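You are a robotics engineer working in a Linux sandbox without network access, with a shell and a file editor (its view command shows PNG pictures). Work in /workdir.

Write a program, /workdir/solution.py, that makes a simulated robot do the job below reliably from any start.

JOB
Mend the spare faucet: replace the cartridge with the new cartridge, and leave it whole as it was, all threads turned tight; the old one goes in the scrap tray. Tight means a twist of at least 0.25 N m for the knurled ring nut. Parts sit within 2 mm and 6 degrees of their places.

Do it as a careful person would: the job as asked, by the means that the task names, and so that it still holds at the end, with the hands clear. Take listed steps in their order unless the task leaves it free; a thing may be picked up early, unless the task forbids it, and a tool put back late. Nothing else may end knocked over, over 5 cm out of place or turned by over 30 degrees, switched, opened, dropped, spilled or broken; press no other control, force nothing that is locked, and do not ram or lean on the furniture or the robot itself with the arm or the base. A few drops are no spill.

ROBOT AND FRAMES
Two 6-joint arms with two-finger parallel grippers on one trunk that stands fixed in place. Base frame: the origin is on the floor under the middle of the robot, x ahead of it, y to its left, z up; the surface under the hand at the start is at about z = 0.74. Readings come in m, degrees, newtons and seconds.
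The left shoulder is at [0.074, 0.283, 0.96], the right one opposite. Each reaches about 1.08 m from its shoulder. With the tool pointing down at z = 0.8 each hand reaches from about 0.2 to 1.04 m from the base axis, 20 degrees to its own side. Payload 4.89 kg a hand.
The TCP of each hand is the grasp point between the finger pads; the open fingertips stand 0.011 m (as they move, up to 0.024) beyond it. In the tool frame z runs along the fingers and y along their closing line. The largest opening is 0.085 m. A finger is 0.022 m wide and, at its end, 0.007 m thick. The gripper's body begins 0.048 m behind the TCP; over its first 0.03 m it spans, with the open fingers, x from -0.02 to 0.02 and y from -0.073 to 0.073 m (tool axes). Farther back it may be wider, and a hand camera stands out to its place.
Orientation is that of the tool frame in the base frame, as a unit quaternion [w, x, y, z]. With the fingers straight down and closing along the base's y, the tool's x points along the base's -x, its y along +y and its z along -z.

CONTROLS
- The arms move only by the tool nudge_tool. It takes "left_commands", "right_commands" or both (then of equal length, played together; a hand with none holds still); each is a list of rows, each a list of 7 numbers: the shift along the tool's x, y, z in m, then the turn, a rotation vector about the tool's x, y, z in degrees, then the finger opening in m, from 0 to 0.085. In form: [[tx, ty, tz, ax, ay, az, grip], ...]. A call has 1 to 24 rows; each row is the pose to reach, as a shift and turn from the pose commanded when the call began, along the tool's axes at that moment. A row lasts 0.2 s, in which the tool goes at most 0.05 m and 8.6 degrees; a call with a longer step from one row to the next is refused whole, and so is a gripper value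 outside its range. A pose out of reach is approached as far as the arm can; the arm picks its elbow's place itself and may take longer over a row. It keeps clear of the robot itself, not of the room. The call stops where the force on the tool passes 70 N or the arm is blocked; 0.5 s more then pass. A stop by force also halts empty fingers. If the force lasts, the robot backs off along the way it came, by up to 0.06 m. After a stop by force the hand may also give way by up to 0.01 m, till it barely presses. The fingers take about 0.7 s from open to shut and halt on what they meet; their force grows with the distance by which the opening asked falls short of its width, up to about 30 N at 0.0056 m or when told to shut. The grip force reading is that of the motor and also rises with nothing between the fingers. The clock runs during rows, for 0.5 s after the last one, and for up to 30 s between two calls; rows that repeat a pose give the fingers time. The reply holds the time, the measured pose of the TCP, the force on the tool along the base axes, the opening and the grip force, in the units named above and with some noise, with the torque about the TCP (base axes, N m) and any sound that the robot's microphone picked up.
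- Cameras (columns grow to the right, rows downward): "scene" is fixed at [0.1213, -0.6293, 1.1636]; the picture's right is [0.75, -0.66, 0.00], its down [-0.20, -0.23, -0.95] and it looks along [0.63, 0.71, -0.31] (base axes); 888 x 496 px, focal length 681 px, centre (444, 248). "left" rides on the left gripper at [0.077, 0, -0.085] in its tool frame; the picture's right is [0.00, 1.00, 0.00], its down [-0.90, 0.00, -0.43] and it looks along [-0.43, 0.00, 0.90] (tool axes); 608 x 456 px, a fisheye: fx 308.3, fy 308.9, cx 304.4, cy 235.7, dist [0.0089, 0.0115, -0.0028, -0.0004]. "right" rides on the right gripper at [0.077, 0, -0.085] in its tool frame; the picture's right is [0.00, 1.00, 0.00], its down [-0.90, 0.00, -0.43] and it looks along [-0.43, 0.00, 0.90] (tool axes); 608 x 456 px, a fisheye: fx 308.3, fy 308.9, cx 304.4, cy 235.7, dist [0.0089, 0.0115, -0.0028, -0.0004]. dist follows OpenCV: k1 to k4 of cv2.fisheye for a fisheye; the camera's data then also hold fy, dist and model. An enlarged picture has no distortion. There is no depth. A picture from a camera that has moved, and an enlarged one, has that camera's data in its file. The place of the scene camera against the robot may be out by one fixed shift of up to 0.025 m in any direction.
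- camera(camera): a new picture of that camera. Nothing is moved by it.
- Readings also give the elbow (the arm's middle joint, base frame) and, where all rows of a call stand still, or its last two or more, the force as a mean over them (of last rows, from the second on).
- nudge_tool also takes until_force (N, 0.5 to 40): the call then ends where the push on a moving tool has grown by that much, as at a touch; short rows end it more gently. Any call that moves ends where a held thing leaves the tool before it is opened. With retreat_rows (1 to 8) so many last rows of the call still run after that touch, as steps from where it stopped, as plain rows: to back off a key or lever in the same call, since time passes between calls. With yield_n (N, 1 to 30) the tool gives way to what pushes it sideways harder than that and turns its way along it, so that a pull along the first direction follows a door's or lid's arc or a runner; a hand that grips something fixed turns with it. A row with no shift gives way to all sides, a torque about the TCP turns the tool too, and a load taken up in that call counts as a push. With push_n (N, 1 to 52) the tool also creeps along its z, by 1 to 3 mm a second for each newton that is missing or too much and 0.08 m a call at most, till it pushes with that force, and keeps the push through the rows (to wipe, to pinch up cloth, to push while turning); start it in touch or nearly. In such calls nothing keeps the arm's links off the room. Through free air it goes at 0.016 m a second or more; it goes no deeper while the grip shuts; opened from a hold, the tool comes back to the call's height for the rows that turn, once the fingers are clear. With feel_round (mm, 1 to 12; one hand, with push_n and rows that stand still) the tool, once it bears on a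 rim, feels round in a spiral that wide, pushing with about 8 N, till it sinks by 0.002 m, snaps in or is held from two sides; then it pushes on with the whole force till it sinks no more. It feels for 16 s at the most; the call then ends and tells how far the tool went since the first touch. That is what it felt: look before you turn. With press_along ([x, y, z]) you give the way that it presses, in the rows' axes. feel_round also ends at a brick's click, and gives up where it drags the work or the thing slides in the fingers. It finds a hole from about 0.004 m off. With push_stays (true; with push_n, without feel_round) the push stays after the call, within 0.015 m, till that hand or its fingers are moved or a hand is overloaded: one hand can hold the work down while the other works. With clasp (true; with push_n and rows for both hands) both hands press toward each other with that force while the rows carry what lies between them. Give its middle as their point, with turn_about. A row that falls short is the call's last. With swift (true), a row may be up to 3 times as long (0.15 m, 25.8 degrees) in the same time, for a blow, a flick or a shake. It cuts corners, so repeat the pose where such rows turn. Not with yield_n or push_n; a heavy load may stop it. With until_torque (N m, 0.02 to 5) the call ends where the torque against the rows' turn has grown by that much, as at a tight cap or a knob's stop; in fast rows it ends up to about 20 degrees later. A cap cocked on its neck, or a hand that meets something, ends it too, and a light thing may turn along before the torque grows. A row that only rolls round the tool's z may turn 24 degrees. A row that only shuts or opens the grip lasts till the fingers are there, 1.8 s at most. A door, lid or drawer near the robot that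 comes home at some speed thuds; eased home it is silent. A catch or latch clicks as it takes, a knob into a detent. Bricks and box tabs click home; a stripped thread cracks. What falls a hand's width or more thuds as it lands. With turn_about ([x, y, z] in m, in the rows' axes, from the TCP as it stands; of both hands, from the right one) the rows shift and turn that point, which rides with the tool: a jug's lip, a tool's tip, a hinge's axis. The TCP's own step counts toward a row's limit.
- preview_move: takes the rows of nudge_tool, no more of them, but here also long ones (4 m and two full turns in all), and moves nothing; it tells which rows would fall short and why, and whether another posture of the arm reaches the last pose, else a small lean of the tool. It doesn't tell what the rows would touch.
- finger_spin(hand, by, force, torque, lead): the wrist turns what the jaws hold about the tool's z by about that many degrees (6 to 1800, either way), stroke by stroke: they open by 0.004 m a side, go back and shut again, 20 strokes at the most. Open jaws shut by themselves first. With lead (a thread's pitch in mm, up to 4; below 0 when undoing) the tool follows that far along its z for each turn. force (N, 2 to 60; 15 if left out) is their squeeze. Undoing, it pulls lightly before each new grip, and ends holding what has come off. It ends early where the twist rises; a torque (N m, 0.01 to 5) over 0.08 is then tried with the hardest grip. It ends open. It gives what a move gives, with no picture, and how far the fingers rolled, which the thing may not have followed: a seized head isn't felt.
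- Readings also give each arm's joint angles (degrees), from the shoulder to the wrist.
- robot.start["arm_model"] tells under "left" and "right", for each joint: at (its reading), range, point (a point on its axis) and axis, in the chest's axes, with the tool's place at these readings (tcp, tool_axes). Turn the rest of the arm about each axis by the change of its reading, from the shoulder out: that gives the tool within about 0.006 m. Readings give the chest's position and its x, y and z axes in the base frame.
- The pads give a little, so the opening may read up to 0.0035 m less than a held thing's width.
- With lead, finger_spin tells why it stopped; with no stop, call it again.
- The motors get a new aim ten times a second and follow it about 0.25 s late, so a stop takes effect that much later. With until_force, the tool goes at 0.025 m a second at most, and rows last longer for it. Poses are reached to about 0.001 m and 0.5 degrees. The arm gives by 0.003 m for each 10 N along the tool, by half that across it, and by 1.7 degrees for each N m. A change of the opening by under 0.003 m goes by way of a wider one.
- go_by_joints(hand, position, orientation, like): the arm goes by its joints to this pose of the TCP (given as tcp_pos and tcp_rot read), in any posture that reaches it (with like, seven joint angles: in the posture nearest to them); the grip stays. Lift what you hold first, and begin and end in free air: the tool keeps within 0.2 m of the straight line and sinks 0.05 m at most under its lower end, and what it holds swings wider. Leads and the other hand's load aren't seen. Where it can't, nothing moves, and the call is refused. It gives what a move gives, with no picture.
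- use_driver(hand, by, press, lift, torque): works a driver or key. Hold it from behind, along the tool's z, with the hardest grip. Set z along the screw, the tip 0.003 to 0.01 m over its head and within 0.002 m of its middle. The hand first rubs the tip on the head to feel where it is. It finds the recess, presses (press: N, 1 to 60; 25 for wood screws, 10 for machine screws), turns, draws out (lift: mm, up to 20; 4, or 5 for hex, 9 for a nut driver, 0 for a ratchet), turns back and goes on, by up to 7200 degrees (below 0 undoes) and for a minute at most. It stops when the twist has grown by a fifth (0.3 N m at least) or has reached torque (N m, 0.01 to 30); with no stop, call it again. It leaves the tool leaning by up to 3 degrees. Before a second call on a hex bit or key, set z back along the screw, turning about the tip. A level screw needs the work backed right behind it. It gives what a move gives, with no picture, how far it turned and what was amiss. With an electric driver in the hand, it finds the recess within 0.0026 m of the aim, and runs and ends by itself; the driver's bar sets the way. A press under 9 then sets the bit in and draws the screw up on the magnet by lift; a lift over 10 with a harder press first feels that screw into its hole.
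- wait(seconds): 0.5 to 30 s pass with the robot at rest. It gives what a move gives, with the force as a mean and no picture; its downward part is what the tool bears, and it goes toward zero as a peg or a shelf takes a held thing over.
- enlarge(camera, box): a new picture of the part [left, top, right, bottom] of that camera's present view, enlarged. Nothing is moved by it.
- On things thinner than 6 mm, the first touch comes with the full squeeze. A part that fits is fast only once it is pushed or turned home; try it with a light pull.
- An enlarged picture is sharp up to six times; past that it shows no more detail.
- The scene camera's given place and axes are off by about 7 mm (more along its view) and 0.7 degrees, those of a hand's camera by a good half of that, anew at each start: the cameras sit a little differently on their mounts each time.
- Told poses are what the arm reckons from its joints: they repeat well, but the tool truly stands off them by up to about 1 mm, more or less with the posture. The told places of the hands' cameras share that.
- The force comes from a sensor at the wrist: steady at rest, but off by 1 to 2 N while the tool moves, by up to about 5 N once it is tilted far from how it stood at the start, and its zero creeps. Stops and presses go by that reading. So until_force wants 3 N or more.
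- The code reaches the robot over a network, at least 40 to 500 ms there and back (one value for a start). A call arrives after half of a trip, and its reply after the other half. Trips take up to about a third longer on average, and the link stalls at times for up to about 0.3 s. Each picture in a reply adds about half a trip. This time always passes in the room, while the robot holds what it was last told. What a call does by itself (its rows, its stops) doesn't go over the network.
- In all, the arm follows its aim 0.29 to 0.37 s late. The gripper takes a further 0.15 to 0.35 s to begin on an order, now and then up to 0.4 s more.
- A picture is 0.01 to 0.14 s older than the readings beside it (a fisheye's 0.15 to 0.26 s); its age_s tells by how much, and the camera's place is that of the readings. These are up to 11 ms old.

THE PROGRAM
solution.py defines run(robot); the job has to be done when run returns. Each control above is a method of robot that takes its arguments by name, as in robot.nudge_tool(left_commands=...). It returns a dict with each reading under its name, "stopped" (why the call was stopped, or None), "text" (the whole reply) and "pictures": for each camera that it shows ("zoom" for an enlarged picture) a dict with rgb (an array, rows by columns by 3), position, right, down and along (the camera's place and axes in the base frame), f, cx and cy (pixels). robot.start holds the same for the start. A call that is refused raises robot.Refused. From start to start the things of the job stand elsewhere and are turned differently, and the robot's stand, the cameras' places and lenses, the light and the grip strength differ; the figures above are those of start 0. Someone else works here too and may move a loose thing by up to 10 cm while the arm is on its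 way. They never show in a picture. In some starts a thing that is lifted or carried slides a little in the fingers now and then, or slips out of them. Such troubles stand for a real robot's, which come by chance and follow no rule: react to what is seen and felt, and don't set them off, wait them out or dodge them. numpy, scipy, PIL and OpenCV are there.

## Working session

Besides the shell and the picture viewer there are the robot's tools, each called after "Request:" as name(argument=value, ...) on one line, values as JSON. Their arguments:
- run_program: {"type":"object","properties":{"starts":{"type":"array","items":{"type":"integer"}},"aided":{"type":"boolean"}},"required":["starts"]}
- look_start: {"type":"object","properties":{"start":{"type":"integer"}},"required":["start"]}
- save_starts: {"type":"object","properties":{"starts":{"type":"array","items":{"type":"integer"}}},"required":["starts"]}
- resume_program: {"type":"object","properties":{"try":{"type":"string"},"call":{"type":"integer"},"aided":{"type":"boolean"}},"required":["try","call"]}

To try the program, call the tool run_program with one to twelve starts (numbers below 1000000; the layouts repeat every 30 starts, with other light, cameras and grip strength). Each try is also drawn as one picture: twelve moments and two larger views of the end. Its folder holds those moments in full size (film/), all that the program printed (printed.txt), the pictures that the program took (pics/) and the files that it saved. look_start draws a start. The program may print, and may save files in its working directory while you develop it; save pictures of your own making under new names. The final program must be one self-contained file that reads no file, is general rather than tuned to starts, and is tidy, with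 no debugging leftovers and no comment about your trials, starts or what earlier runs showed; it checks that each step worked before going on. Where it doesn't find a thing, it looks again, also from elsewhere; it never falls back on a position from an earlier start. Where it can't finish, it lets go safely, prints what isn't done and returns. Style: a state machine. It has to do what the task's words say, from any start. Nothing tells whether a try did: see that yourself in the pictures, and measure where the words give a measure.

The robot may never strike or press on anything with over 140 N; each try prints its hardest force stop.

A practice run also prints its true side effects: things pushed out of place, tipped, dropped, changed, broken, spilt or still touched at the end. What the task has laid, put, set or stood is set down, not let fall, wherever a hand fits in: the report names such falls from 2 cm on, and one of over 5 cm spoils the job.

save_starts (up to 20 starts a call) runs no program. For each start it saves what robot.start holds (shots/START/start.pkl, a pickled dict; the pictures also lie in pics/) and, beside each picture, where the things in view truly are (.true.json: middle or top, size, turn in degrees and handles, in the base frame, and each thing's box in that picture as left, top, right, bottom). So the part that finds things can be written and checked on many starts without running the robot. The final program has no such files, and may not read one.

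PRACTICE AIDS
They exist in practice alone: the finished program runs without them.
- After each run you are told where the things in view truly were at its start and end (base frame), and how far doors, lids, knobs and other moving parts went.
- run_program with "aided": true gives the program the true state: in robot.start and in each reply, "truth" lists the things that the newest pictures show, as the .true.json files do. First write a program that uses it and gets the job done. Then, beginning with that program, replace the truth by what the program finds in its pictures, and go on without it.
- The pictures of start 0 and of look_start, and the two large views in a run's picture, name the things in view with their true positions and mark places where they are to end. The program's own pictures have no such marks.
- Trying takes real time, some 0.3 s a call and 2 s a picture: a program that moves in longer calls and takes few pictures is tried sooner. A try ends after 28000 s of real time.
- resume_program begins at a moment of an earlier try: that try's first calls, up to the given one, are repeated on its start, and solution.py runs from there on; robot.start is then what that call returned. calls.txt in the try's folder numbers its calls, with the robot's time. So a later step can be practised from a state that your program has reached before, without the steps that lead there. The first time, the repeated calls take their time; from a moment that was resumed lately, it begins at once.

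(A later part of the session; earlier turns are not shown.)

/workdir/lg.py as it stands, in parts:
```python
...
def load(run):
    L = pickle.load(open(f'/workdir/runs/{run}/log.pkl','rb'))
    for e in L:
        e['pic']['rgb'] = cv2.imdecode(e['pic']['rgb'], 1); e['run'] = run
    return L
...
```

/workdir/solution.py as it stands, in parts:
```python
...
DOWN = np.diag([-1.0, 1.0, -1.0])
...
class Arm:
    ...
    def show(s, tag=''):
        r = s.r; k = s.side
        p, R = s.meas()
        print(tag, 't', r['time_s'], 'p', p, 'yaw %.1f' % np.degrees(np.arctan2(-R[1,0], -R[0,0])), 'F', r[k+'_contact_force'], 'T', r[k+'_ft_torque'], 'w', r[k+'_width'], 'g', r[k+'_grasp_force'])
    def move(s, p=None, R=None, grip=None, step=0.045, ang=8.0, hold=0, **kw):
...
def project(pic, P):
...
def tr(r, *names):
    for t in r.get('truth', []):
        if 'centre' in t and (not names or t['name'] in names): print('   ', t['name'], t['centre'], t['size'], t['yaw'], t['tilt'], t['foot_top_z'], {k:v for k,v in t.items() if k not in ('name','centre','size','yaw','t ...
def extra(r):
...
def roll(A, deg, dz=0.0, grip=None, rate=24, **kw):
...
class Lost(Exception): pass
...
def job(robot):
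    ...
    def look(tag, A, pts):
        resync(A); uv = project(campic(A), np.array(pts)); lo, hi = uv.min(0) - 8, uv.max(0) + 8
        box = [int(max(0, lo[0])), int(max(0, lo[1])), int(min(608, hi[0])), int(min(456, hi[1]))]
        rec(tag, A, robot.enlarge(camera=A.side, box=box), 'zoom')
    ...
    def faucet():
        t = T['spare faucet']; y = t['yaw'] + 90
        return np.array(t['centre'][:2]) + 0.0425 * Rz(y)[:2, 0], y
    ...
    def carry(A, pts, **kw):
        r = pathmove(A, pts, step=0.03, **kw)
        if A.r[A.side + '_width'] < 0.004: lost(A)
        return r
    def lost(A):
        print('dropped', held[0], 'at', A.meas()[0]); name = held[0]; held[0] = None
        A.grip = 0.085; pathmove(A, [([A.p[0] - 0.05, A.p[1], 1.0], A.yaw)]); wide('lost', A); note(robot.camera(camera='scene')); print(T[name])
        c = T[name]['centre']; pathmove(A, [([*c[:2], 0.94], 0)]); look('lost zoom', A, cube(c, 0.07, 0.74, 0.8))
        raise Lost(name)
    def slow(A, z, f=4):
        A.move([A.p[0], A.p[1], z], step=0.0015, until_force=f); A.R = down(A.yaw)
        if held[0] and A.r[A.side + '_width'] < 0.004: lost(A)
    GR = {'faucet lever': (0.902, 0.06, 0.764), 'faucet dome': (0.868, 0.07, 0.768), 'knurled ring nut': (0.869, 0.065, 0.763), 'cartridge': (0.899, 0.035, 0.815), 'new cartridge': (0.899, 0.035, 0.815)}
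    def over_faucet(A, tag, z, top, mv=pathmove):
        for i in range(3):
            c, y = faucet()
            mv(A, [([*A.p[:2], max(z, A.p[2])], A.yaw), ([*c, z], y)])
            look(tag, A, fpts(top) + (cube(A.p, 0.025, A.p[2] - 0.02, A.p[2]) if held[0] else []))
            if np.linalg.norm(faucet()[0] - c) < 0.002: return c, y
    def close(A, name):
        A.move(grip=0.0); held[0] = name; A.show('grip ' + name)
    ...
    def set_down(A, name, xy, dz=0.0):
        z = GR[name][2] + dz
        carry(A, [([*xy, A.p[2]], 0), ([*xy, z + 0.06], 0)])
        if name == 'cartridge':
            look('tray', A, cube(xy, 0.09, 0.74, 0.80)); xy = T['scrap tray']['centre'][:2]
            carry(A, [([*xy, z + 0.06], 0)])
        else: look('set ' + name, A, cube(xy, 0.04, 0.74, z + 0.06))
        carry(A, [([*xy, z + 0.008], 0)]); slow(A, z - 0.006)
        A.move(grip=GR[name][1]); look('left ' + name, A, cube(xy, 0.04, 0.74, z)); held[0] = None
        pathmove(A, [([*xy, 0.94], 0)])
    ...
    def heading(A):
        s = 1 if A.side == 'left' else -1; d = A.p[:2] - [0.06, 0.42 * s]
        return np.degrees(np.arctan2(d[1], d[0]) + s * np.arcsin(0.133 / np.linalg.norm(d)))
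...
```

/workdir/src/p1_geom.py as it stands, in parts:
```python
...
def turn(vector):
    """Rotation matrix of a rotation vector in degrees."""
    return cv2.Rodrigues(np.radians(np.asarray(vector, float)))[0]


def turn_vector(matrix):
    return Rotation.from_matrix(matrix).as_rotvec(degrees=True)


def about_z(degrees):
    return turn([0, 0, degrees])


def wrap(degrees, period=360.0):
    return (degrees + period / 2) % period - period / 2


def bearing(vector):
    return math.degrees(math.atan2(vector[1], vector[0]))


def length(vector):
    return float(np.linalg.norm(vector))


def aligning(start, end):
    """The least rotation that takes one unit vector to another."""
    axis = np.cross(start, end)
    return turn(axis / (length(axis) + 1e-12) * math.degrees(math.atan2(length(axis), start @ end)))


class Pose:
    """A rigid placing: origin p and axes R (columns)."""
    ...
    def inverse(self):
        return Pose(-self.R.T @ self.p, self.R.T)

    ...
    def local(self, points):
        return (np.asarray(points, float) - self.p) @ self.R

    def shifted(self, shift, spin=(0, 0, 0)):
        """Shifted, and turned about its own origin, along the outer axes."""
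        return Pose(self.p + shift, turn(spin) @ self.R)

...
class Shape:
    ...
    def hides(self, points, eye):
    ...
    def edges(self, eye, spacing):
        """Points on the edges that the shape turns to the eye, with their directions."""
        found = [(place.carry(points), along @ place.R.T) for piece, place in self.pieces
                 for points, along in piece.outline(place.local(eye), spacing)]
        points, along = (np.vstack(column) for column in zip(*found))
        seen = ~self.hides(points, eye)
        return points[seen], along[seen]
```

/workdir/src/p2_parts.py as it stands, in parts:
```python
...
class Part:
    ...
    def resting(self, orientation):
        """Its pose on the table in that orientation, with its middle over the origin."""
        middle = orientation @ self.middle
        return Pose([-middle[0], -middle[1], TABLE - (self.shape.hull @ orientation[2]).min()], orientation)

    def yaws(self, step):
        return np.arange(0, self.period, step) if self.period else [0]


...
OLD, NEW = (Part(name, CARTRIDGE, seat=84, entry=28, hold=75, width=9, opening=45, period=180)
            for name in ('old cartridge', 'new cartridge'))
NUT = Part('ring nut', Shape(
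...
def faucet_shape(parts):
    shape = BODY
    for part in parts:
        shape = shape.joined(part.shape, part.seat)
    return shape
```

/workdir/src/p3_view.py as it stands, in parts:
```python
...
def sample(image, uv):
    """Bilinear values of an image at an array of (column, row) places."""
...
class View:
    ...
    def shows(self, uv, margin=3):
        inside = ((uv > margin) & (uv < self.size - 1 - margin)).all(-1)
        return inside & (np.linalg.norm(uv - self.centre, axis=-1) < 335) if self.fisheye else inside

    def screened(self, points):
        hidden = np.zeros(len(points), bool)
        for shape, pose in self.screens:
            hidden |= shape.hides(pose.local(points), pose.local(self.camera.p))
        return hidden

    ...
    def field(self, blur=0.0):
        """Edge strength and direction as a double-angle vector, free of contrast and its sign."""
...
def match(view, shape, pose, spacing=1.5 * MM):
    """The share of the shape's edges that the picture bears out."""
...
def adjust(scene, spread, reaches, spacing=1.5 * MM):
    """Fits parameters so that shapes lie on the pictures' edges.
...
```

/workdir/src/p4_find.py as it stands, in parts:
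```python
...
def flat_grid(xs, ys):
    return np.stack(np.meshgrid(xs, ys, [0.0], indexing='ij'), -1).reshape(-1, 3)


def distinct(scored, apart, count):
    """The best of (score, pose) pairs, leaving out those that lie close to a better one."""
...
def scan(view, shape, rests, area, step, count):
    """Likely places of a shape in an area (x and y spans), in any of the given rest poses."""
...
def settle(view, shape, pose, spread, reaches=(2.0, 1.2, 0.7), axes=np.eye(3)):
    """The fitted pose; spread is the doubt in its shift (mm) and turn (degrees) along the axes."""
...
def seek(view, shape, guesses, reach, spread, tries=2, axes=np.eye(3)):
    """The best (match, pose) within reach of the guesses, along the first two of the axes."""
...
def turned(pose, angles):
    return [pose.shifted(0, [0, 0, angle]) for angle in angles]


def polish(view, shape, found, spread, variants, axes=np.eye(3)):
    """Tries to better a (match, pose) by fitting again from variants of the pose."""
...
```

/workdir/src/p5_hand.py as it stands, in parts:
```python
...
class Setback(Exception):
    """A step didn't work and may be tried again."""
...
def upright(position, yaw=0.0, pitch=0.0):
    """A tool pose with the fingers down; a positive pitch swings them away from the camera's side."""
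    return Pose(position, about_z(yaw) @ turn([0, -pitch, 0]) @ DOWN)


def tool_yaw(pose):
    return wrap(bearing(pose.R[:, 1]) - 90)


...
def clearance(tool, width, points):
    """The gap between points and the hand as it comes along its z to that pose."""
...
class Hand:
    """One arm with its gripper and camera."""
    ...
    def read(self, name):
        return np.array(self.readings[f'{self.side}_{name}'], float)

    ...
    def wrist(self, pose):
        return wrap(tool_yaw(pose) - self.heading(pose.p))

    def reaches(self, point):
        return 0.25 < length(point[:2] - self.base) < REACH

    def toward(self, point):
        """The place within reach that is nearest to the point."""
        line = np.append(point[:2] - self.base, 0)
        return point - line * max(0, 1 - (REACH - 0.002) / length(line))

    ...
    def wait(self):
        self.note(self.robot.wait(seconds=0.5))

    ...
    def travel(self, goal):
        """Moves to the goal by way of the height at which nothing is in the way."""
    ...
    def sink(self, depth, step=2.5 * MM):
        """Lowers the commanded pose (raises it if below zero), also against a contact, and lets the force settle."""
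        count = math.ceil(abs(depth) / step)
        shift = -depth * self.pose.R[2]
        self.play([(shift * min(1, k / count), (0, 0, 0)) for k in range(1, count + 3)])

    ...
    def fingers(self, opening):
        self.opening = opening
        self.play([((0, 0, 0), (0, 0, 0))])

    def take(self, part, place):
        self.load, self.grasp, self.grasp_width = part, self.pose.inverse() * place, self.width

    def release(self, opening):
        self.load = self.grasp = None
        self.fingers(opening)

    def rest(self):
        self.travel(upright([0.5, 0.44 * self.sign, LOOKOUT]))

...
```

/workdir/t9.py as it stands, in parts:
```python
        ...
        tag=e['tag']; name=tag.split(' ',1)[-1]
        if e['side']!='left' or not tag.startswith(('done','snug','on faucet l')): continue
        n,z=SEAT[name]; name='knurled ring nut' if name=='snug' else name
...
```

```bash
cd /workdir && cat >> src/p4_find.py <<'EOF'


def fit_faucet(view, shape, guess, reach, doubt=0.3):
    """The faucet's (match, pose) near a guess; doubt is that in its height, in mm."""
    spread = [5, 5, doubt, 0, 0, 3]
    found = seek(view, shape, turned(guess, (-6, -3, 0, 3, 6)), reach, spread)
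    return found if found[0] > 0.8 else polish(view, shape, found, spread, lambda pose: turned(pose, (-2, 2)))


def restarts(view, part, sideways=None):
    """Variants of a part's pose along the ways in which one picture leaves most doubt."""
    def variants(pose):
        ray = (pose.p - view.camera.p) / length(pose.p - view.camera.p)
        poses = [pose.shifted(ray * step * MM) for step in (-4, 4)]
        if part.period:
            poses += [pose * Pose(R=about_z(angle)) for angle in (-4, -2, 2, 4)]
        if sideways is not None:
            poses += [pose.shifted(0, sideways * angle) for angle in (-4, 4)]
        return poses
    return variants


def fit_part(view, part, guesses, reach, tilt=0.0, tries=3):
    """A part's (match, pose) near the guesses; tilt is the doubt in its lean, in degrees."""
    spread = [5, 5, 4, tilt, tilt, 5]
    found = seek(view, part.shape, guesses, reach, spread, tries)
    if found[0] < 0.35:
        return found
    if part.period == 180:
        spins = [found[1] * Pose(R=about_z(angle)) for angle in part.yaws(10)]
        found = seek(view, part.shape, spins, 0, spread, 4)
    return polish(view, part.shape, found, spread, restarts(view, part))


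def warmth(view, part, pose, radius, heights):
    """How much more red than blue the visible places on a part's wall are, from -1 to 1."""
    angle = np.radians(np.arange(0, 360, 10))
    points = np.vstack([np.c_[radius * np.cos(angle), radius * np.sin(angle), z + 0 * angle] for z in heights]) * MM
    points = pose.carry(points[~part.shape.hides(points, pose.local(view.camera.p))])
    uv = view.project(points[~view.screened(points)])
    if view.shows(uv).sum() < 8:
        return 0.0
    red, _, blue = sample(view.rgb, uv[view.shows(uv)]).astype(float).T
    return float(np.median((red - blue) / (red + blue + 10)))


def right_colour(view, part, pose):
    """The new cartridge is blue, the old one brown and the nut golden."""
    if part in (OLD, NEW):
        tint = warmth(view, part, pose, 17.6, (8, 14, 20, 26))
        return tint < 0.05 if part is NEW else tint > -0.15
    if part is NUT:
        return warmth(view, part, pose, 18, (13.9, 18.1)) > 0.15
    return True


def fit_tray(view):
    """The pose of the red scrap tray with x along its length, if all of it is in view."""
    step, xs, ys = 0.003, np.arange(0.3, 1.1, 0.003), np.arange(-0.7, 0.7, 0.003)
    uv = view.project(flat_grid(xs, ys) + UP * (TABLE + 0.018)).reshape(len(xs), len(ys), 2)
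    red, green, blue = np.moveaxis(sample(view.rgb, uv).astype(float), -1, 0)
    mask = (red > 1.6 * np.maximum(green, blue) + 8) & view.shows(uv)
    mask = cv2.morphologyEx(mask.astype(np.uint8), cv2.MORPH_CLOSE, np.ones((3, 3), np.uint8))
    for contour in sorted(cv2.findContours(mask, cv2.RETR_EXTERNAL, cv2.CHAIN_APPROX_SIMPLE)[0],
                          key=cv2.contourArea, reverse=True)[:2]:
        corners = cv2.boxPoints(cv2.minAreaRect(contour))[:, ::-1] * step + [xs[0], ys[0]]
        short, long = sorted((corners[1] - corners[0], corners[2] - corners[1]), key=length)
        if abs(length(short) - 0.11) < 0.018 and abs(length(long) - 0.13) < 0.018:
            return Pose([*corners.mean(0), TABLE + 0.004], about_z(bearing(long)))
    return None
EOF
cat > src/p6_job.py <<'EOF'


# ---------------------------------------------------------------- the job

WORK_AREA = ((0.24, 1.02), (-0.66, 0.66))
LOOKOUTS = [(0.66, 0.06), (0.66, 0.3), (0.68, -0.28), (0.45, 0.18), (0.45, -0.18), (0.8, 0.18), (0.8, -0.16),
            (0.55, 0.5), (0.55, -0.52), (0.34, 0.0)]
SURE = 0.62
TIGHT = 0.45


class Unfinished(Exception):
    """The job cannot be carried on."""


class Job:
    """A state machine: each state is a method that returns the next one."""

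    def __init__(self, robot):
        readings = dict(robot.start)
        self.hands = [Hand(robot, side, readings) for side in ('left', 'right')]
        self.hand = self.hands[1]
        self.faucet = self.tray = self.part = None
        self.fitted = [OLD, NUT, DOME, LEVER]
        self.places = {}
        self.hints = {}
        self.scrapped = False
        self.setbacks = collections.Counter()

    def run(self):
        state = self.choose
        while state:
            try:
                state = state()
            except (Setback, self.hand.robot.Refused) as trouble:
                print(f'{state.__name__}: {trouble}')
                state = self.recover(trouble)
            except Unfinished as trouble:
                print(f'Stopping: {trouble}.')
                state = self.finish

    # ------------------------------------------------------------ states

    def recover(self, trouble):
        """Books a setback and picks the state that follows it."""
        self.setbacks[self.part] += 1
        if isinstance(trouble, Dropped):
            self.hints[self.part] = self.hand.pose.p
            self.hand.load = None
        if self.setbacks[self.part] > 12:
            return self.finish
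        return self.park if self.hand.load else self.withdraw

    def withdraw(self):
        """Opens the empty fingers and backs them out."""
        hand = self.hand
        if hand.width < 0.06:
            hand.release(min(0.085, hand.width + 0.02))
        if hand.pose.p[2] < TRAVEL:
            back = hand.pose * Pose(-UP * 0.03)
            hand.go(back, back.shifted(UP * max(0, TRAVEL - back.p[2])), step=0.01)
        return self.choose

    def choose(self):
        """Picks the part that is next to be moved."""
        if self.faucet is None:
            self.search_faucet()
        if OLD in self.fitted:
            self.part = self.fitted[-1]
        elif not self.scrapped and self.setbacks[OLD] < 6:
            self.part = OLD
        elif self.fitted != ASSEMBLY:
            self.part = ASSEMBLY[len(self.fitted)]
        else:
            return self.inspect
        if self.setbacks[self.part] > 8:
            raise Unfinished(f'too many setbacks with the {self.part.name}')
        return self.grasp if self.part in self.fitted or self.part in self.places else self.search

    def search(self):
        """Looks for the part: on the faucet if it was lost there, then all over the table."""
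        part = self.part
        hint = self.hints.get(part, np.array([0.66, 0.3, TABLE]))
        if length(hint[:2] - self.faucet.p[:2]) < 0.05:
            place = self.seen_on_faucet(part)
            if place:
                self.places[part] = place
                return self.grasp
        for view in self.lookouts(hint):
            place = self.spot_part(view, part)
            if place:
                self.places[part] = place
                return self.grasp
        self.setbacks[part] += 4
        raise Setback(f'the {part.name} is nowhere to be seen')

    def grasp(self):
        """Takes hold of the part, looking at it from above and again between the open fingers."""
        part = self.part
        place = self.faucet * part.seat if part in self.fitted else self.places[part]
        hand = self.employ(place.p, prefer='right' if part is OLD else 'left')
        hand.opening = part.opening
        goal = self.plan_grasp(place)
        for _ in range(4):
            above = goal.shifted(UP * max(TRAVEL - goal.p[2], 0.035))
            hand.travel(above)
            place = self.locate(part, place)
            goal = self.plan_grasp(place)
            if length(goal.p[:2] - above.p[:2]) < 0.01 and abs(wrap(tool_yaw(goal) - tool_yaw(above))) < 15:
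                break
        else:
            raise Setback(f'the {part.name} does not keep its place')
        if part is OLD and part not in self.fitted and self.in_tray(place):
            self.scrapped = True
            return self.choose
        if place.tilt > 40:
            return self.turn_up
        self.close_on(part, place, goal)
        return self.unscrew if part is NUT and self.on_faucet(place) else self.lift

    def turn_up(self):
        raise Unfinished('the part is not upright')

    def unscrew(self):
        """Turns the nut off in long strokes, till a light pull finds it free."""
        hand, grasp = self.hand, self.hand.grasp
        undone = 0 if NUT in self.fitted else 720
        hand.load = None
        for press in (4 * MM, 7 * MM, 10 * MM):
            hand.sink(press)
            hand.roll(-12, rate=2)
            hand.roll(-6, rate=6)
            loose = abs(hand.twist) < 0.2
            hand.sink(-press)
            if loose:
                break
        for _ in range(8):
            stroke = WRIST - hand.wrist(hand.pose)
            hand.roll(-stroke, -PITCH * stroke / 360)
            undone += stroke
            if abs(hand.width - NUT.width) > 3 * MM:
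                raise Setback('the fingers have lost the nut')
            if undone > 900:
                before = hand.push
                hand.sink(-3 * MM)
                if hand.push - before > -2.5:
                    hand.take(NUT, hand.pose * grasp)
                    return self.lift
                hand.sink(3 * MM)
            hand.fingers(0.058)
            hand.roll(hand.wrist(hand.pose) + WRIST)
            hand.fingers(0.0)
        raise Setback('the nut does not come free')

    def lift(self):
        """Draws the part off gently, making sure that nothing else comes with it."""
        hand, part = self.hand, self.part
        start, before = hand.pose, hand.push
        fitted = part in self.fitted
        if fitted:
            self.fitted.remove(part)
        self.places.pop(part, None)
        hand.sink(-14 * MM)
        if hand.push - before < -6:
            hand.go(start, step=2 * MM, touch=8)
            hand.release(part.opening)
            if fitted:
                self.fitted.append(part)
            raise Setback(f'the {part.name} does not come away')
        hand.go(hand.pose.shifted(UP * max(TRAVEL - hand.pose.p[2], 0.015)), step=0.02)
        if part is OLD:
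            return self.scrap
        return self.park if OLD in self.fitted or not hand.reaches(self.faucet.p) else self.fit

    def park(self):
        """Stands the held part on a free spot of the table."""
        hand, part = self.hand, self.part
        wish = np.array([max(0.43, self.faucet.p[0] - 0.21), 0.5 * self.faucet.p[1], TABLE])
        flipped = part is LEVER and hand.grasp.R[0, 0] > 0
        hand.travel(upright([wish[0] + 0.03, wish[1], TRAVEL], 90 * flipped))
        view = hand.look()
        self.see_load(hand.look(self.load_points()))
        held = hand.pose * hand.grasp
        standing = Pose([0, 0, TABLE], aligning(held.R[:, 2], UP) @ held.R)
        self.set_down(self.free_spot(view, standing, wish))
        return self.withdraw

    def scrap(self):
        """Sets the old cartridge down in the scrap tray."""
        hand = self.hand
        if self.tray is None:
            self.search_tray()
        for _ in range(3):
            spot = hand.toward(self.tray.p)
            if length(spot - self.tray.p) > 0.025:
                return self.park
            hand.travel(upright([spot[0], spot[1], TRAVEL]))
            tray = fit_tray(hand.look())
            if tray and length(tray.p - self.tray.p) < 0.01:
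                self.see_load(hand.look(self.load_points()))
                held = hand.pose * hand.grasp
                self.tray = tray
                self.set_down(Pose(hand.toward(tray.p), aligning(held.R[:, 2], UP) @ held.R))
                return self.withdraw
            if tray:
                self.tray = tray
            else:
                self.search_tray()
        raise Setback('the scrap tray does not keep its place')

    def fit(self):
        """Lowers the held part onto the faucet, feeling round if it catches on a rim, and presses it home."""
        hand, part = self.hand, self.part
        if part is LEVER and hand.grasp.R[0, 0] > 0:
            return self.park
        self.see_load(self.over_faucet())
        held = hand.pose * hand.grasp
        twist = wrap(held.yaw - self.faucet.yaw, part.period) if part.period else 0.0
        orientation = about_z(-twist) @ aligning(held.R[:, 2], UP) @ held.R
        seat = Pose((self.faucet * part.seat).p + UP * THREAD * (part is NUT), orientation)
        goal = seat * hand.grasp.inverse()
        hand.snapped = False
        hand.go(goal.shifted(UP * (part.entry + 7 * MM)), step=0.008)
        for offset in ((0, 0), (1, 0), (-1, 0), (0, 1), (0, -1), (2, 0), (-2, 0), (0, 2), (0, -2)):
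            if self.slide_in(goal.shifted(self.faucet.R[:, :2] @ offset * MM)):
                break
        else:
            raise Setback(f'the {part.name} does not go on')
        before, depth = hand.push, 0.0
        while depth == 0 or part.snaps and not hand.snapped and depth < 12 * MM:
            hand.sink(5 * MM)
            depth += 5 * MM
        if hand.push - before < 3:
            raise Setback(f'there is nothing under the {part.name}')
        hand.sink(MM - depth)
        hand.release(part.opening)
        self.hints[part] = self.faucet.p
        return self.tighten if part is NUT else self.check

    def tighten(self):
        """Runs the nut down with a light grip, then turns it tight in small steps."""
        hand = self.hand
        for _ in range(3):
            for _ in range(7):
                hand.roll(hand.wrist(hand.pose) - WRIST)
                hand.fingers(NUT.width - 3 * MM)
                hand.sink(1.5 * MM)
                snug = hand.roll(2 * WRIST, PITCH * WRIST / 180, rate=15, until_torque=0.15)
                hand.fingers(0.06)
                if snug:
                    break
                hand.sink(-1.5 * MM)
            else:
                break
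            hand.roll(wrap(tool_yaw(hand.pose) - hand.heading(hand.pose.p))
                      - wrap(self.faucet.yaw - hand.heading(hand.pose.p)))
            if self.turn_tight():
                return self.check
        self.places[NUT] = self.faucet * NUT.seat
        raise Setback('the nut does not turn tight')

    def check(self):
        """Makes sure that the part sits where it belongs."""
        part, snapped = self.part, self.hand.snapped
        self.hand.go(self.hand.pose.shifted(UP * max(0, TRAVEL - self.hand.pose.p[2])), step=0.02)
        place = self.seen_on_faucet(part)
        if place is None:
            raise Setback(f'the {part.name} is not on the faucet')
        off = (self.faucet * part.seat).inverse() * place
        askew = part.period and abs(wrap(off.yaw, part.period)) > 5
        silent = part.snaps and not snapped and self.setbacks[part] < 2
        if length(off.p) > 2.6 * MM or off.tilt > 4 or askew or silent:
            self.places[part] = place
            raise Setback(f'the {part.name} is not home')
        self.fitted.append(part)
        return self.choose

    def inspect(self):
        """Makes sure that the old cartridge still lies in the tray."""
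        self.part = OLD
        if self.scrapped:
            hand = self.employ(self.places[OLD].p, prefer='right')
            hand.travel(upright(hand.toward(np.append(self.places[OLD].p[:2], TRAVEL))))
            self.scrapped = False
            self.scrapped = self.in_tray(self.locate(OLD, self.places[OLD]))
            if not self.scrapped:
                raise Setback('the old cartridge is not in the tray')
        return self.finish

    def finish(self):
        """Lets go of everything, takes the hands away and tells what is left undone."""
        for step in (self.park, self.withdraw, self.hand.rest) if self.hand.load else (self.withdraw, self.hand.rest):
            try:
                step()
            except (Setback, self.hand.robot.Refused) as trouble:
                print(f'While leaving: {trouble}')
        undone = [f'the {part.name} is not fitted anew' for part in ASSEMBLY
                  if OLD in self.fitted or part not in self.fitted]
        undone += ['the old cartridge is not in the scrap tray'] * (not self.scrapped)
        print('Not done: ' + '; '.join(undone) + '.' if undone else 'The faucet is mended.')
        return None

    # ------------------------------------------------------------ looking

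    def use(self, hand):
        if hand is not self.hand:
            self.hand.rest()
            self.hand = hand
        return hand

    def employ(self, point, prefer):
        """Brings in a hand that reaches the point, with its camera set true."""
        hands = [hand for hand in self.hands if hand.reaches(point)]
        if not hands:
            raise Setback('neither hand reaches that far')
        hand = self.use(max(hands, key=lambda hand: hand.side == prefer))
        if hand.mount is None:
            self.calibrate()
        return hand

    def lookouts(self, hint):
        """Views of the table from one place after another, those near the hint first."""
        for x, y in sorted(LOOKOUTS, key=lambda post: length(np.subtract(post, hint[:2]))):
            post = upright([x, y, LOOKOUT])
            if not self.hand.load:
                self.use(self.hands[y < 0]).opening = 0.085
            if self.hand.reaches(post.p):
                self.hand.travel(post)
                yield self.hand.look()

    def search_faucet(self):
        shape = faucet_shape(self.fitted)
        for view in self.lookouts(self.faucet.p if self.faucet else LOOKOUTS[0]):
            rests = turned(Pose(UP * TABLE), range(0, 360, 10))
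            for guess in scan(view, shape, rests, ((0.4, 0.98), (-0.35, 0.42)), 0.008, 6):
                score, pose = seek(view, shape, turned(guess, (-5, 0, 5)), 0.012, [6, 6, 6, 0, 0, 4], 1)
                if score > 0.5:
                    score, pose = fit_faucet(self.hand.look(pose.carry(shape.hull)), shape, pose, 0.01, doubt=6)
                    if score > 0.55:
                        self.faucet = Pose([pose.p[0], pose.p[1], TABLE], pose.R)
                        return
        raise Unfinished('the faucet is nowhere to be seen')

    def search_tray(self):
        for view in self.lookouts(self.tray.p if self.tray else (0.7, -0.3)):
            tray = fit_tray(view)
            if tray:
                self.tray = tray
                return
        raise Unfinished('the scrap tray is nowhere to be seen')

    def calibrate(self):
        """Finds how the camera truly sits on the hand, from three views round the faucet."""
        hand, shape = self.hand, faucet_shape(self.fitted)
        above = hand.toward(self.faucet.p + UP * (TRAVEL + 0.015 - TABLE))
        hand.travel(upright(above, hand.heading(above)))
        views, seen = [], []
        for angle in (0, 85, -170):
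            hand.roll(angle)
            views.append(hand.look(self.faucet.carry(shape.hull)))
            score, pose = fit_faucet(views[-1], shape, self.faucet, 0.025, doubt=8)
            if score < 0.5:
                self.search_faucet()
                raise Setback('the faucet is not where it was')
            seen.append(pose)
        slopes = np.vstack([np.c_[-view.told.R, np.eye(3)[:, :2]] for view in views])
        *shift, x, y = np.linalg.lstsq(slopes, np.concatenate([pose.p - UP * TABLE for pose in seen]), rcond=None)[0]

        def mount(change):
            return Pose(shift + change[:3], turn(change[3:6]))

        def faucet(change):
            return Pose([x + change[6], y + change[7], TABLE], about_z(change[8]) @ seen[0].R)

        change = adjust(lambda c: [(view, view.told * mount(c), shape, faucet(c)) for view in views],
                        [3 * MM] * 3 + [0.4] * 3 + [3 * MM, 3 * MM, 1], np.array([3, 2.5, 2, 1.5, 1, 0.7, 0.6]) * MM)
        if min(match(view, shape, faucet(change)) for view in views) < SURE:
            raise Setback('the views of the faucet do not agree')
        hand.mount, self.faucet = mount(change), faucet(change)
        hand.roll(hand.wrist(hand.pose) - wrap(self.faucet.yaw - hand.heading(above)))

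    def load_points(self):
        hand = self.hand
        hull = hand.grasp.carry(hand.load.shape.hull)
        return hand.pose.carry(np.vstack([hull[np.abs(hull[:, 0]) < 0.045] + [dx, 0, 0] for dx in (-0.008, 0.008)]))

    def see_faucet(self, cover=None):
        """Measures the faucet's place anew; gives the picture, or None if the faucet has gone from there."""
        hand, shape = self.hand, faucet_shape(self.fitted)
        points = self.faucet.carry(shape.hull[shape.hull[:, 0] > -0.086])
        if cover:
            points = np.vstack([points, (self.faucet * cover.seat).carry(cover.shape.hull[::3] * [0.3, 1, 1.5])])
        view = hand.look(np.vstack([points, self.load_points()]) if hand.load else points)
        if hand.load or cover:
            view.screens.append((hand.load.shape, hand.pose * hand.grasp) if hand.load
                                else (cover.shape, self.faucet * cover.seat))
        score, pose = fit_faucet(view, shape, self.faucet, 0.02)
        del view.screens[1:]
        if score < SURE:
            return None
        self.faucet = Pose([pose.p[0], pose.p[1], TABLE], pose.R)
        return view

    def over_faucet(self, cover=None):
        """Brings the hand over the faucet, wherever that is now, and gives the picture from there."""
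        for _ in range(4):
            hand = self.hand
            above = upright(hand.toward(np.append(self.faucet.p[:2], TRAVEL)), self.faucet.yaw)
            hand.travel(above)
            view = self.see_faucet(cover)
            if view is None:
                self.search_faucet()
                self.use(hand)
            elif length(self.faucet.p[:2] - above.p[:2]) < 0.006:
                return view
        raise Setback('the hand does not get over the faucet')

    def seen_on_faucet(self, part):
        """The pose of a part that sits, or lies loose, on top of those that are fitted."""
        self.employ(self.faucet.p, prefer=self.hand.side).opening = part.opening
        view = self.over_faucet(cover=part)
        view.screens.append((faucet_shape(self.fitted), self.faucet))
        seat = self.faucet * part.seat
        spread = [0.3, 0.3, 2, 1, 1, 2]
        found = seek(view, part.shape, [seat.shifted(UP * rise * MM) for rise in (0, 2, 4, 6)], 0, spread, 3)
        if part.period:
            found = polish(view, part.shape, found, spread, lambda pose: turned(pose, (-2.5, 2.5)))
        if found[0] < 0.75:
            guesses = [seat.shifted(UP * rise, lean) * Pose(R=about_z(yaw))
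                       for rise in np.linspace(5 * MM, part.entry + 3 * MM, 4) for yaw in part.yaws(30)
                       for lean in ((0, 0, 0), (12, 0, 0), (-12, 0, 0), (0, 12, 0), (0, -12, 0))]
            found = max(found, fit_part(view, part, guesses, 0.008, tilt=6, tries=6), key=lambda pair: pair[0])
        return found[1] if found[0] > SURE and right_colour(view, part, found[1]) else None

    def see_load(self, view):
        """Measures how the part sits in the fingers, as it may have slid."""
        hand, part = self.hand, self.hand.load
        tool, spread = hand.pose, [2, 2, 0.7, 1, 2, 3]
        axes = tool.R[:, [0, 2, 1]] * [1, 1, -1]
        pad = Pose(UP * 0.012)
        known = tool * hand.grasp
        kept = settle(view, part.shape, known, spread, axes=axes)
        kept = match(view, part.shape, kept), kept
        guesses = [tool * pad * Pose(R=turn([0, lean, 0])) * pad.inverse() * hand.grasp for lean in range(-24, 25, 6)]
        found = polish(view, part.shape, seek(view, part.shape, guesses, 0.012, spread, 4, axes), spread,
                       restarts(view, part, tool.R[:, 1]), axes)
        score, pose = found if found[0] > kept[0] + 0.03 else kept
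        slid = known.inverse() * pose
        if score > 0.55 and (length(slid.p) > 2.5 * MM or length(turn_vector(slid.R)) > 3):
            hand.grasp = tool.inverse() * pose

    def locate(self, part, place):
        """Measures anew a part that is thought to be at that place."""
        if part in self.fitted:
            if self.see_faucet() is None:
                self.withdraw()
                self.search_faucet()
                raise Setback('the faucet is not where it was')
            return self.faucet * part.seat
        view = self.hand.look(place.carry(part.shape.hull) + self.margins(len(part.shape.hull)))
        if self.on_faucet(place):
            view.screens.append((faucet_shape(self.fitted), self.faucet))
        score, pose = fit_part(view, part, [place], 0.02, tilt=2 * (place.tilt > 3))
        if score < SURE or not right_colour(view, part, pose):
            self.hints[part] = self.places.pop(part).p
            raise Setback(f'the {part.name} is not where it was')
        self.places[part] = pose
        return pose

    @staticmethod
    def margins(count):
        return np.resize(np.array([[1, 1, 0], [-1, 1, 0], [1, -1, 0], [-1, -1, 0], [0, 0, 0]]) * 0.018, (count, 3))

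    def spot_part(self, view, part):
        """The part's pose if it is in this view of the table; each likely place is enlarged to be sure."""
        rests = [part.resting(about_z(yaw)) for yaw in (part.yaws(15) if part is LEVER else [0])]
        likely = [seek(view, part.shape, [guess], 0.008, [4, 4, 2, 0, 0, 6], 1)
                  for guess in scan(view, part.shape, rests, WORK_AREA, 0.005, 10)]
        for score, guess in distinct(likely, 0.03, 4):
            if score > 0.4:
                zoom = self.hand.look(guess.carry(part.shape.hull) + self.margins(len(part.shape.hull)))
                score, pose = fit_part(zoom, part, turned(guess, (-5, 0, 5)), 0.01)
                if score > SURE + 0.05 and right_colour(zoom, part, pose):
                    return pose
        return None

    def on_faucet(self, place):
        return place.p[2] > TABLE + 0.075

    def in_tray(self, place):
        tray = fit_tray(self.hand.look())
        if tray is None:
            return False
        self.tray = tray
        return bool((np.abs(tray.local(place.carry(OLD.middle))[:2]) < [0.055, 0.045]).all())

    # ------------------------------------------------------------ handling

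    def obstacles(self):
        """Points on the faucet and on the parts that stand about, but for the part in hand."""
        clouds = [self.faucet.carry(faucet_shape([part for part in self.fitted if part is not self.part]).hull)]
        return np.vstack(clouds + [place.carry(part.shape.hull) for part, place in self.places.items()
                                   if part is not self.part])

    def plan_grasp(self, place):
        """The tool's pose on the part: clear of other things, and turned as little as may be."""
        hand, part = self.hand, self.part
        if part in self.fitted:
            return place * Pose(UP * part.hold, DOWN)
        wanted = self.faucet.yaw if self.on_faucet(place) else 0.0
        spins = np.arange(0, 360, 180) if part.period else np.arange(0, 360, 15) + wanted - place.yaw
        obstacles = self.obstacles()

        def cost(option):
            spin, tool = option
            crowding = 0 if self.on_faucet(place) else max(0, 0.015 - clearance(tool, part.opening, obstacles))
            return (abs(wrap(tool_yaw(tool) - wanted)) + 4e4 * crowding + 400 * abs(tool.R[2, 1])
                    + 2000 * (abs(hand.wrist(tool)) > WRIST + 6) + 200 * (part is LEVER and spin != 0))

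        return min(((spin, place * Pose(UP * part.hold, about_z(spin) @ DOWN)) for spin in spins), key=cost)[1]

    def close_on(self, part, place, goal):
        """Comes down round the part, looks once more and shuts the fingers."""
        hand = self.hand
        grasp = goal.inverse() * place
        near = goal * Pose(-UP * 0.035)
        if hand.go(near, step=0.03, touch=6) or hand.go(goal, step=3.5 * MM, touch=5):
            if length(hand.pose.p - goal.p) > 4 * MM:
                raise Setback(f'the fingers met something on the way to the {part.name}')
            hand.sink(-MM)
        seen = self.locate(part, place)
        miss = (seen.p - place.p + goal.p - hand.pose.p) * [1, 1, 0]
        if length(miss) > 6 * MM or part.period and abs(wrap(seen.yaw - place.yaw, part.period)) > 10:
            raise Setback(f'the {part.name} is not between the fingers')
        if length(miss) > 1.2 * MM:
            hand.go(hand.pose.shifted(miss))
        hand.fingers(0.0)
        if abs(hand.width - part.width) > 3 * MM:
            raise Setback(f'the fingers did not shut on the {part.name}')
        hand.take(part, Pose(place.p * UP + (hand.pose * grasp).p * [1, 1, 0], (hand.pose * grasp).R))

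    def free_spot(self, view, orientation, wish):
        """A pose for the held part on bare table near the wished place, with room for the hand."""
        hand, part = self.hand, self.hand.load
        view.field()
        view.screens.append((part.shape, hand.pose * hand.grasp))
        patch = flat_grid(*[np.arange(-0.15, 0.15, 0.004)] * 2)
        outline = orientation.carry(part.shape.hull)[::3, :2]
        patch = patch[np.linalg.norm(patch[:, None, :2] - outline, axis=-1).min(1) < 0.035] + UP * TABLE
        relief, obstacles = cv2.dilate(view.relief, np.ones((3, 3))), self.obstacles()
        options = []
        for spot in flat_grid(np.arange(0.36, 0.66, 0.02), np.arange(-0.28, 0.29, 0.02)):
            uv = view.project(patch + spot)
            if view.shows(uv).all() and all(other.reaches(spot) for other in self.hands):
                busy = np.percentile(sample(relief, uv), 98)
                options.append((max(busy, 0.05) * 3 + length(spot[:2] - wish[:2]), spot))
        for _, spot in sorted(options, key=lambda option: option[0]):
            place = orientation.shifted(spot)
            if (clearance(place * hand.grasp.inverse(), part.opening, obstacles) > 0.02
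                    and np.linalg.norm(obstacles[::4, None, :2] - outline[::4] - spot[:2], axis=-1).min() > 0.04
                    and view.screened(patch[::6] + spot).mean() < 0.1):
                return place
        raise Setback('there is no free spot on the table')

    def set_down(self, place):
        """Lowers the held part till the surface at that place bears it, and lets go."""
        hand, part = self.hand, self.hand.load
        goal = place * hand.grasp.inverse()
        hand.travel(goal.shifted(UP * 0.11))
        hand.go(goal.shifted(UP * 0.04), step=0.014)
        touched = (hand.go(goal.shifted(UP * 0.012), step=0.005, touch=5)
                   or hand.go(goal.shifted(-UP * 0.012), step=1.5 * MM, touch=4))
        if not touched or hand.pose.p[2] > goal.p[2] + 0.009:
            raise Setback(f'the {part.name} did not come to stand')
        self.places[part] = hand.pose * hand.grasp
        self.places[part] = Pose([*self.places[part].p[:2], place.p[2]], place.R)
        hand.release(part.opening)

    def slide_in(self, goal):
        """Lowers the held part toward its seat; backs off a little and tells so if it stays on a rim."""
        hand = self.hand
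        hand.go(Pose([goal.p[0], goal.p[1], hand.pose.p[2]], goal.R))
        for _ in range(5):
            hand.go(Pose([*hand.pose.p[:2], goal.p[2] - 3 * MM], goal.R), step=1.5 * MM, touch=4)
            height = hand.pose.p[2]
            if height < goal.p[2] + 3 * MM:
                return True
            hand.sink(4 * MM)
            if hand.pose.p[2] > height - 1.5 * MM:
                break
        hand.sink(-7 * MM)
        return False

    def turn_tight(self):
        """Grips the snug nut hard and turns it by small steps till the twist is well over the least asked."""
        hand = self.hand
        if self.see_faucet(cover=NUT) is None:
            raise Setback('the faucet is not where it was')
        hand.go(Pose((self.faucet * NUT.seat).p + UP * NUT.hold, hand.pose.R))
        idle = hand.twist
        hand.fingers(0.0)
        hand.sink(5 * MM)
        best = 0.0
        for _ in range(10):
            hand.roll(3)
            twists = [hand.twist]
            for _ in range(2):
                hand.wait()
                twists.append(hand.twist)
            best = max(best, np.median(twists) - idle)
            if best > TIGHT:
                break
        hand.fingers(0.06)
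        hand.sink(-5 * MM)
        return best > 0.33


def run(robot):
    Job(robot).run()
EOF
cat > dev.py <<'EOF'


# ======== DEV ONLY
import time as _t, traceback as _tb
_LOG = open('dev.txt', 'w'); _S = dict(n=0, job=None, truth={}, views=[])
np.set_printoptions(precision=4, suppress=True, linewidth=200)
def _l(*a):
    j = _S['job']; print('%6.1f' % (j.hand.readings['time_s'] if j else 0), *a, file=_LOG, flush=True)
def _ps(p): return '(%.1f %.1f %.1f y%.1f t%.1f)' % (*(p.p * 1000), p.yaw, p.tilt) if isinstance(p, Pose) else str(p)
_TN = {'old cartridge': 'cartridge', 'new cartridge': 'new cartridge', 'ring nut': 'knurled ring nut', 'dome': 'faucet dome', 'lever': 'faucet lever'}
def _tr(part):
    t = _S['truth'].get(_TN[part.name] if part else 'spare faucet')
    return '' if not t else 'T[%s y%s t%s z%s]' % (t['centre'], t['yaw'] + 90, t['tilt'], t['foot_top_z'][0])
def _ov(view, shape, pose, tag):
    im = view.rgb.copy(); P, _ = view.edges(shape, pose, 1.5 * MM)
    for u in view.project(pose.carry(P)): cv2.circle(im, tuple(int(c) for c in np.round(u * 16)), 10, (0, 255, 0), -1, cv2.LINE_AA, 4)
    _S['views'].append((getattr(view, 'no', -1), tag, cv2.imencode('.jpg', im)[1]))
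def _wrap(owner, name, after):
    f = getattr(owner, name) if owner else globals()[name]
    def g(*a, **k):
        t = _t.process_time(); r = f(*a, **k); after(r, _t.process_time() - t, *a, **k); return r
    g.__name__ = name
    setattr(owner, name, g) if owner else globals().__setitem__(name, g)
_note = Hand.note
def _n(self, reply):
    for t in reply.get('truth', []):
        if 'centre' in t: _S['truth'][t['name']] = t
    h = [l for l in reply['text'].splitlines() if 'heard' in l]
    if h: _l('   ', h)
    return _note(self, reply)
Hand.note = _n
def _hs(h): return '%s p%s yaw %.1f w %.1f F%s Tz %.2f' % (h.side[0], (h.pose.p * 1000).round(1), tool_yaw(h.pose), h.width * 1000, h.read('contact_force'), h.twist)
_wrap(Hand, 'play', lambda r, dt, h, rows, **o: _l('    play', len(rows), o or '', 'STOP' if r else '', _hs(h)))
_PICS = []
def _lk(v, dt, h, pts=None):
    v.no = len(_PICS); pic = dict(v.data); pic['rgb'] = cv2.imencode('.png', pic['rgb'])[1]; j = _S['job']
    _PICS.append(dict(tag=_S.get('state'), side=h.side, pose=(h.pose.p, h.pose.R), width=h.width, truth=dict(_S['truth']), pic=pic, mount=h.mount and (h.mount.p, h.mount.R),
                      part=j.part and j.part.name, held=h.load and (h.grasp.p, h.grasp.R), fitted=[p.name for p in j.fitted], faucet=j.faucet and (j.faucet.p, j.faucet.R)))
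    _l('  look', v.no, h.side, 'wide' if pts is None else 'zoom')
_wrap(Hand, 'look', _lk)
_wrap(None, 'fit_faucet', lambda r, dt, v, sh, *a, **k: (_l('  faucet %.2f' % r[0], _ps(r[1]), _tr(None), '%.1fs' % dt), _ov(v, sh, r[1], 'faucet %.2f' % r[0])))
_wrap(None, 'fit_part', lambda r, dt, v, p, *a, **k: (_l('  part', p.name, '%.2f' % r[0], _ps(r[1]), _tr(p), '%.1fs' % dt), _ov(v, p.shape, r[1], p.name + ' %.2f' % r[0])))
_wrap(None, 'fit_tray', lambda r, dt, v: _l('  tray', _ps(r), _S['truth'].get('scrap tray', {}).get('centre')))
_wrap(None, 'warmth', lambda r, dt, *a: _l('  warmth %.2f' % r))
_wrap(Job, 'see_load', lambda r, dt, j, v: (_l('  load', _ps(j.hand.grasp), 'world', _ps(j.hand.pose * j.hand.grasp), 'match %.2f' % match(v, j.part.shape, j.hand.pose * j.hand.grasp), _tr(j.part), '%.1fs' % dt), _ov(v, j.part.shape, j.hand.pose * j.hand.grasp, 'load')))
_wrap(Job, 'seen_on_faucet', lambda r, dt, j, p: _l('  on faucet', p.name, r and _ps((j.faucet * p.seat).inverse() * r), _tr(p)))
_wrap(Job, 'calibrate', lambda r, dt, j: _l('  mount', (j.hand.mount.p * 1000).round(1), turn_vector(j.hand.mount.R).round(2), _ps(j.faucet)))
_wrap(Job, 'free_spot', lambda r, dt, *a: _l('  spot', _ps(r), '%.1fs' % dt))
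_wrap(Job, 'recover', lambda r, dt, j, tr: _l('TROUBLE', repr(tr), _tr(j.part)))
def _state(name):
    f = getattr(Job, name)
    def g(self):
        _S['state'] = name; _l('STATE', name, self.part and self.part.name); return f(self)
    g.__name__ = name; setattr(Job, name, g)
for _x in 'withdraw choose search grasp turn_up hand_over unscrew lift park scrap fit tighten check inspect finish'.split():
    if hasattr(Job, _x): _state(_x)
def run(robot):
    import pickle
    job = _S['job'] = Job(robot)
    try:
        if 'prepare' in globals(): prepare(job, robot)
        job.run()
    except Exception:
        _l(_tb.format_exc()); print(_tb.format_exc()[-900:])
    finally:
        print('t', job.hand.readings['time_s'], 'cpu %.0f' % _t.process_time())
        pickle.dump(_PICS, open('log.pkl', 'wb')); pickle.dump(_S['views'], open('ov.pkl', 'wb'))
EOF
cat > build.sh <<'EOF'
#!/bin/sh
# usage: build.sh [extra dev files]
cd /workdir; cat src/p*.py "$@" > solution.py; python3 -c "exec(open('solution.py').read().split('# ======== DEV')[0])" && wc -l solution.py
EOF
chmod +x build.sh; ./build.sh dev.py
```

```text
1434 solution.py
```

Request:
run_program(starts=[32,34], aided=true)

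```text
start 32: the program ran to its end; ended at 526 s after 311 calls; force stops 0; side effects: none; picture: runs/020_start32/film.png
truly, at the start (base frame, m): spare faucet middle [0.555, 0.028, 0.796], turned -94.0 degrees; new cartridge middle [0.693, 0.107, 0.775], turned 102.0 degrees; faucet dome middle [0.598, 0.025, 0.857], turned -94.0 degrees; faucet lever middle [0.565, 0.027, 0.889], turned -94.0 degrees; scrap tray top [0.655, -0.282, 0.744], turned -83.0 degrees; scrap tray middle [0.655, -0.282, 0.75], turned -83.0 degrees; parts tray middle [0.632, 0.349, 0.746], turned -82.0 degrees; spare faucet leaflet middle [0.873, -0.079, 0.873], turned -94.0 degrees
truly, at the end (base frame, m): spare faucet middle [0.556, 0.028, 0.796], turned -94.0 degrees; new cartridge middle [0.598, 0.025, 0.859], turned 85.0 degrees; knurled ring nut middle [0.598, 0.025, 0.855], turned 134.0 degrees; faucet dome middle [0.598, 0.025, 0.857], turned -94.0 degrees; faucet lever middle [0.565, 0.028, 0.889], turned -95.0 degrees; cartridge middle [0.654, -0.281, 0.779], turned -91.0 degrees; scrap tray top [0.655, -0.282, 0.744], turned -83.0 degrees; parts tray middle [0.632, 0.349, 0.746], turned -82.0 degrees; scrap tray middle [0.655, -0.282, 0.75], turned -83.0 degrees
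The faucet is mended.
t 525.9 cpu 44

start 34: the program ran to its end; ended at 525 s after 298 calls; force stops 0; side effects: none; picture: runs/020_start34/film.png
truly, at the start (base frame, m): spare faucet middle [0.65, -0.022, 0.796], turned -71.0 degrees; new cartridge middle [0.725, 0.145, 0.775], turned 158.0 degrees; faucet dome middle [0.69, -0.009, 0.857], turned -71.0 degrees; faucet lever middle [0.659, -0.019, 0.889], turned -71.0 degrees; scrap tray top [0.818, -0.329, 0.744], turned -106.0 degrees
truly, at the end (base frame, m): spare faucet middle [0.65, -0.022, 0.796], turned -71.0 degrees; new cartridge middle [0.691, -0.009, 0.859], turned 108.0 degrees; knurled ring nut middle [0.69, -0.009, 0.855], turned 133.0 degrees; faucet dome middle [0.69, -0.009, 0.857], turned -72.0 degrees; faucet lever middle [0.659, -0.019, 0.889], turned -72.0 degrees; cartridge middle [0.817, -0.328, 0.779], turned -90.0 degrees; scrap tray top [0.818, -0.329, 0.744], turned -106.0 degrees; parts tray middle [0.736, 0.376, 0.746], turned -86.0 degrees
park: the ring nut slipped out of the fingers
The faucet is mended.
t 524.9 cpu 44
```

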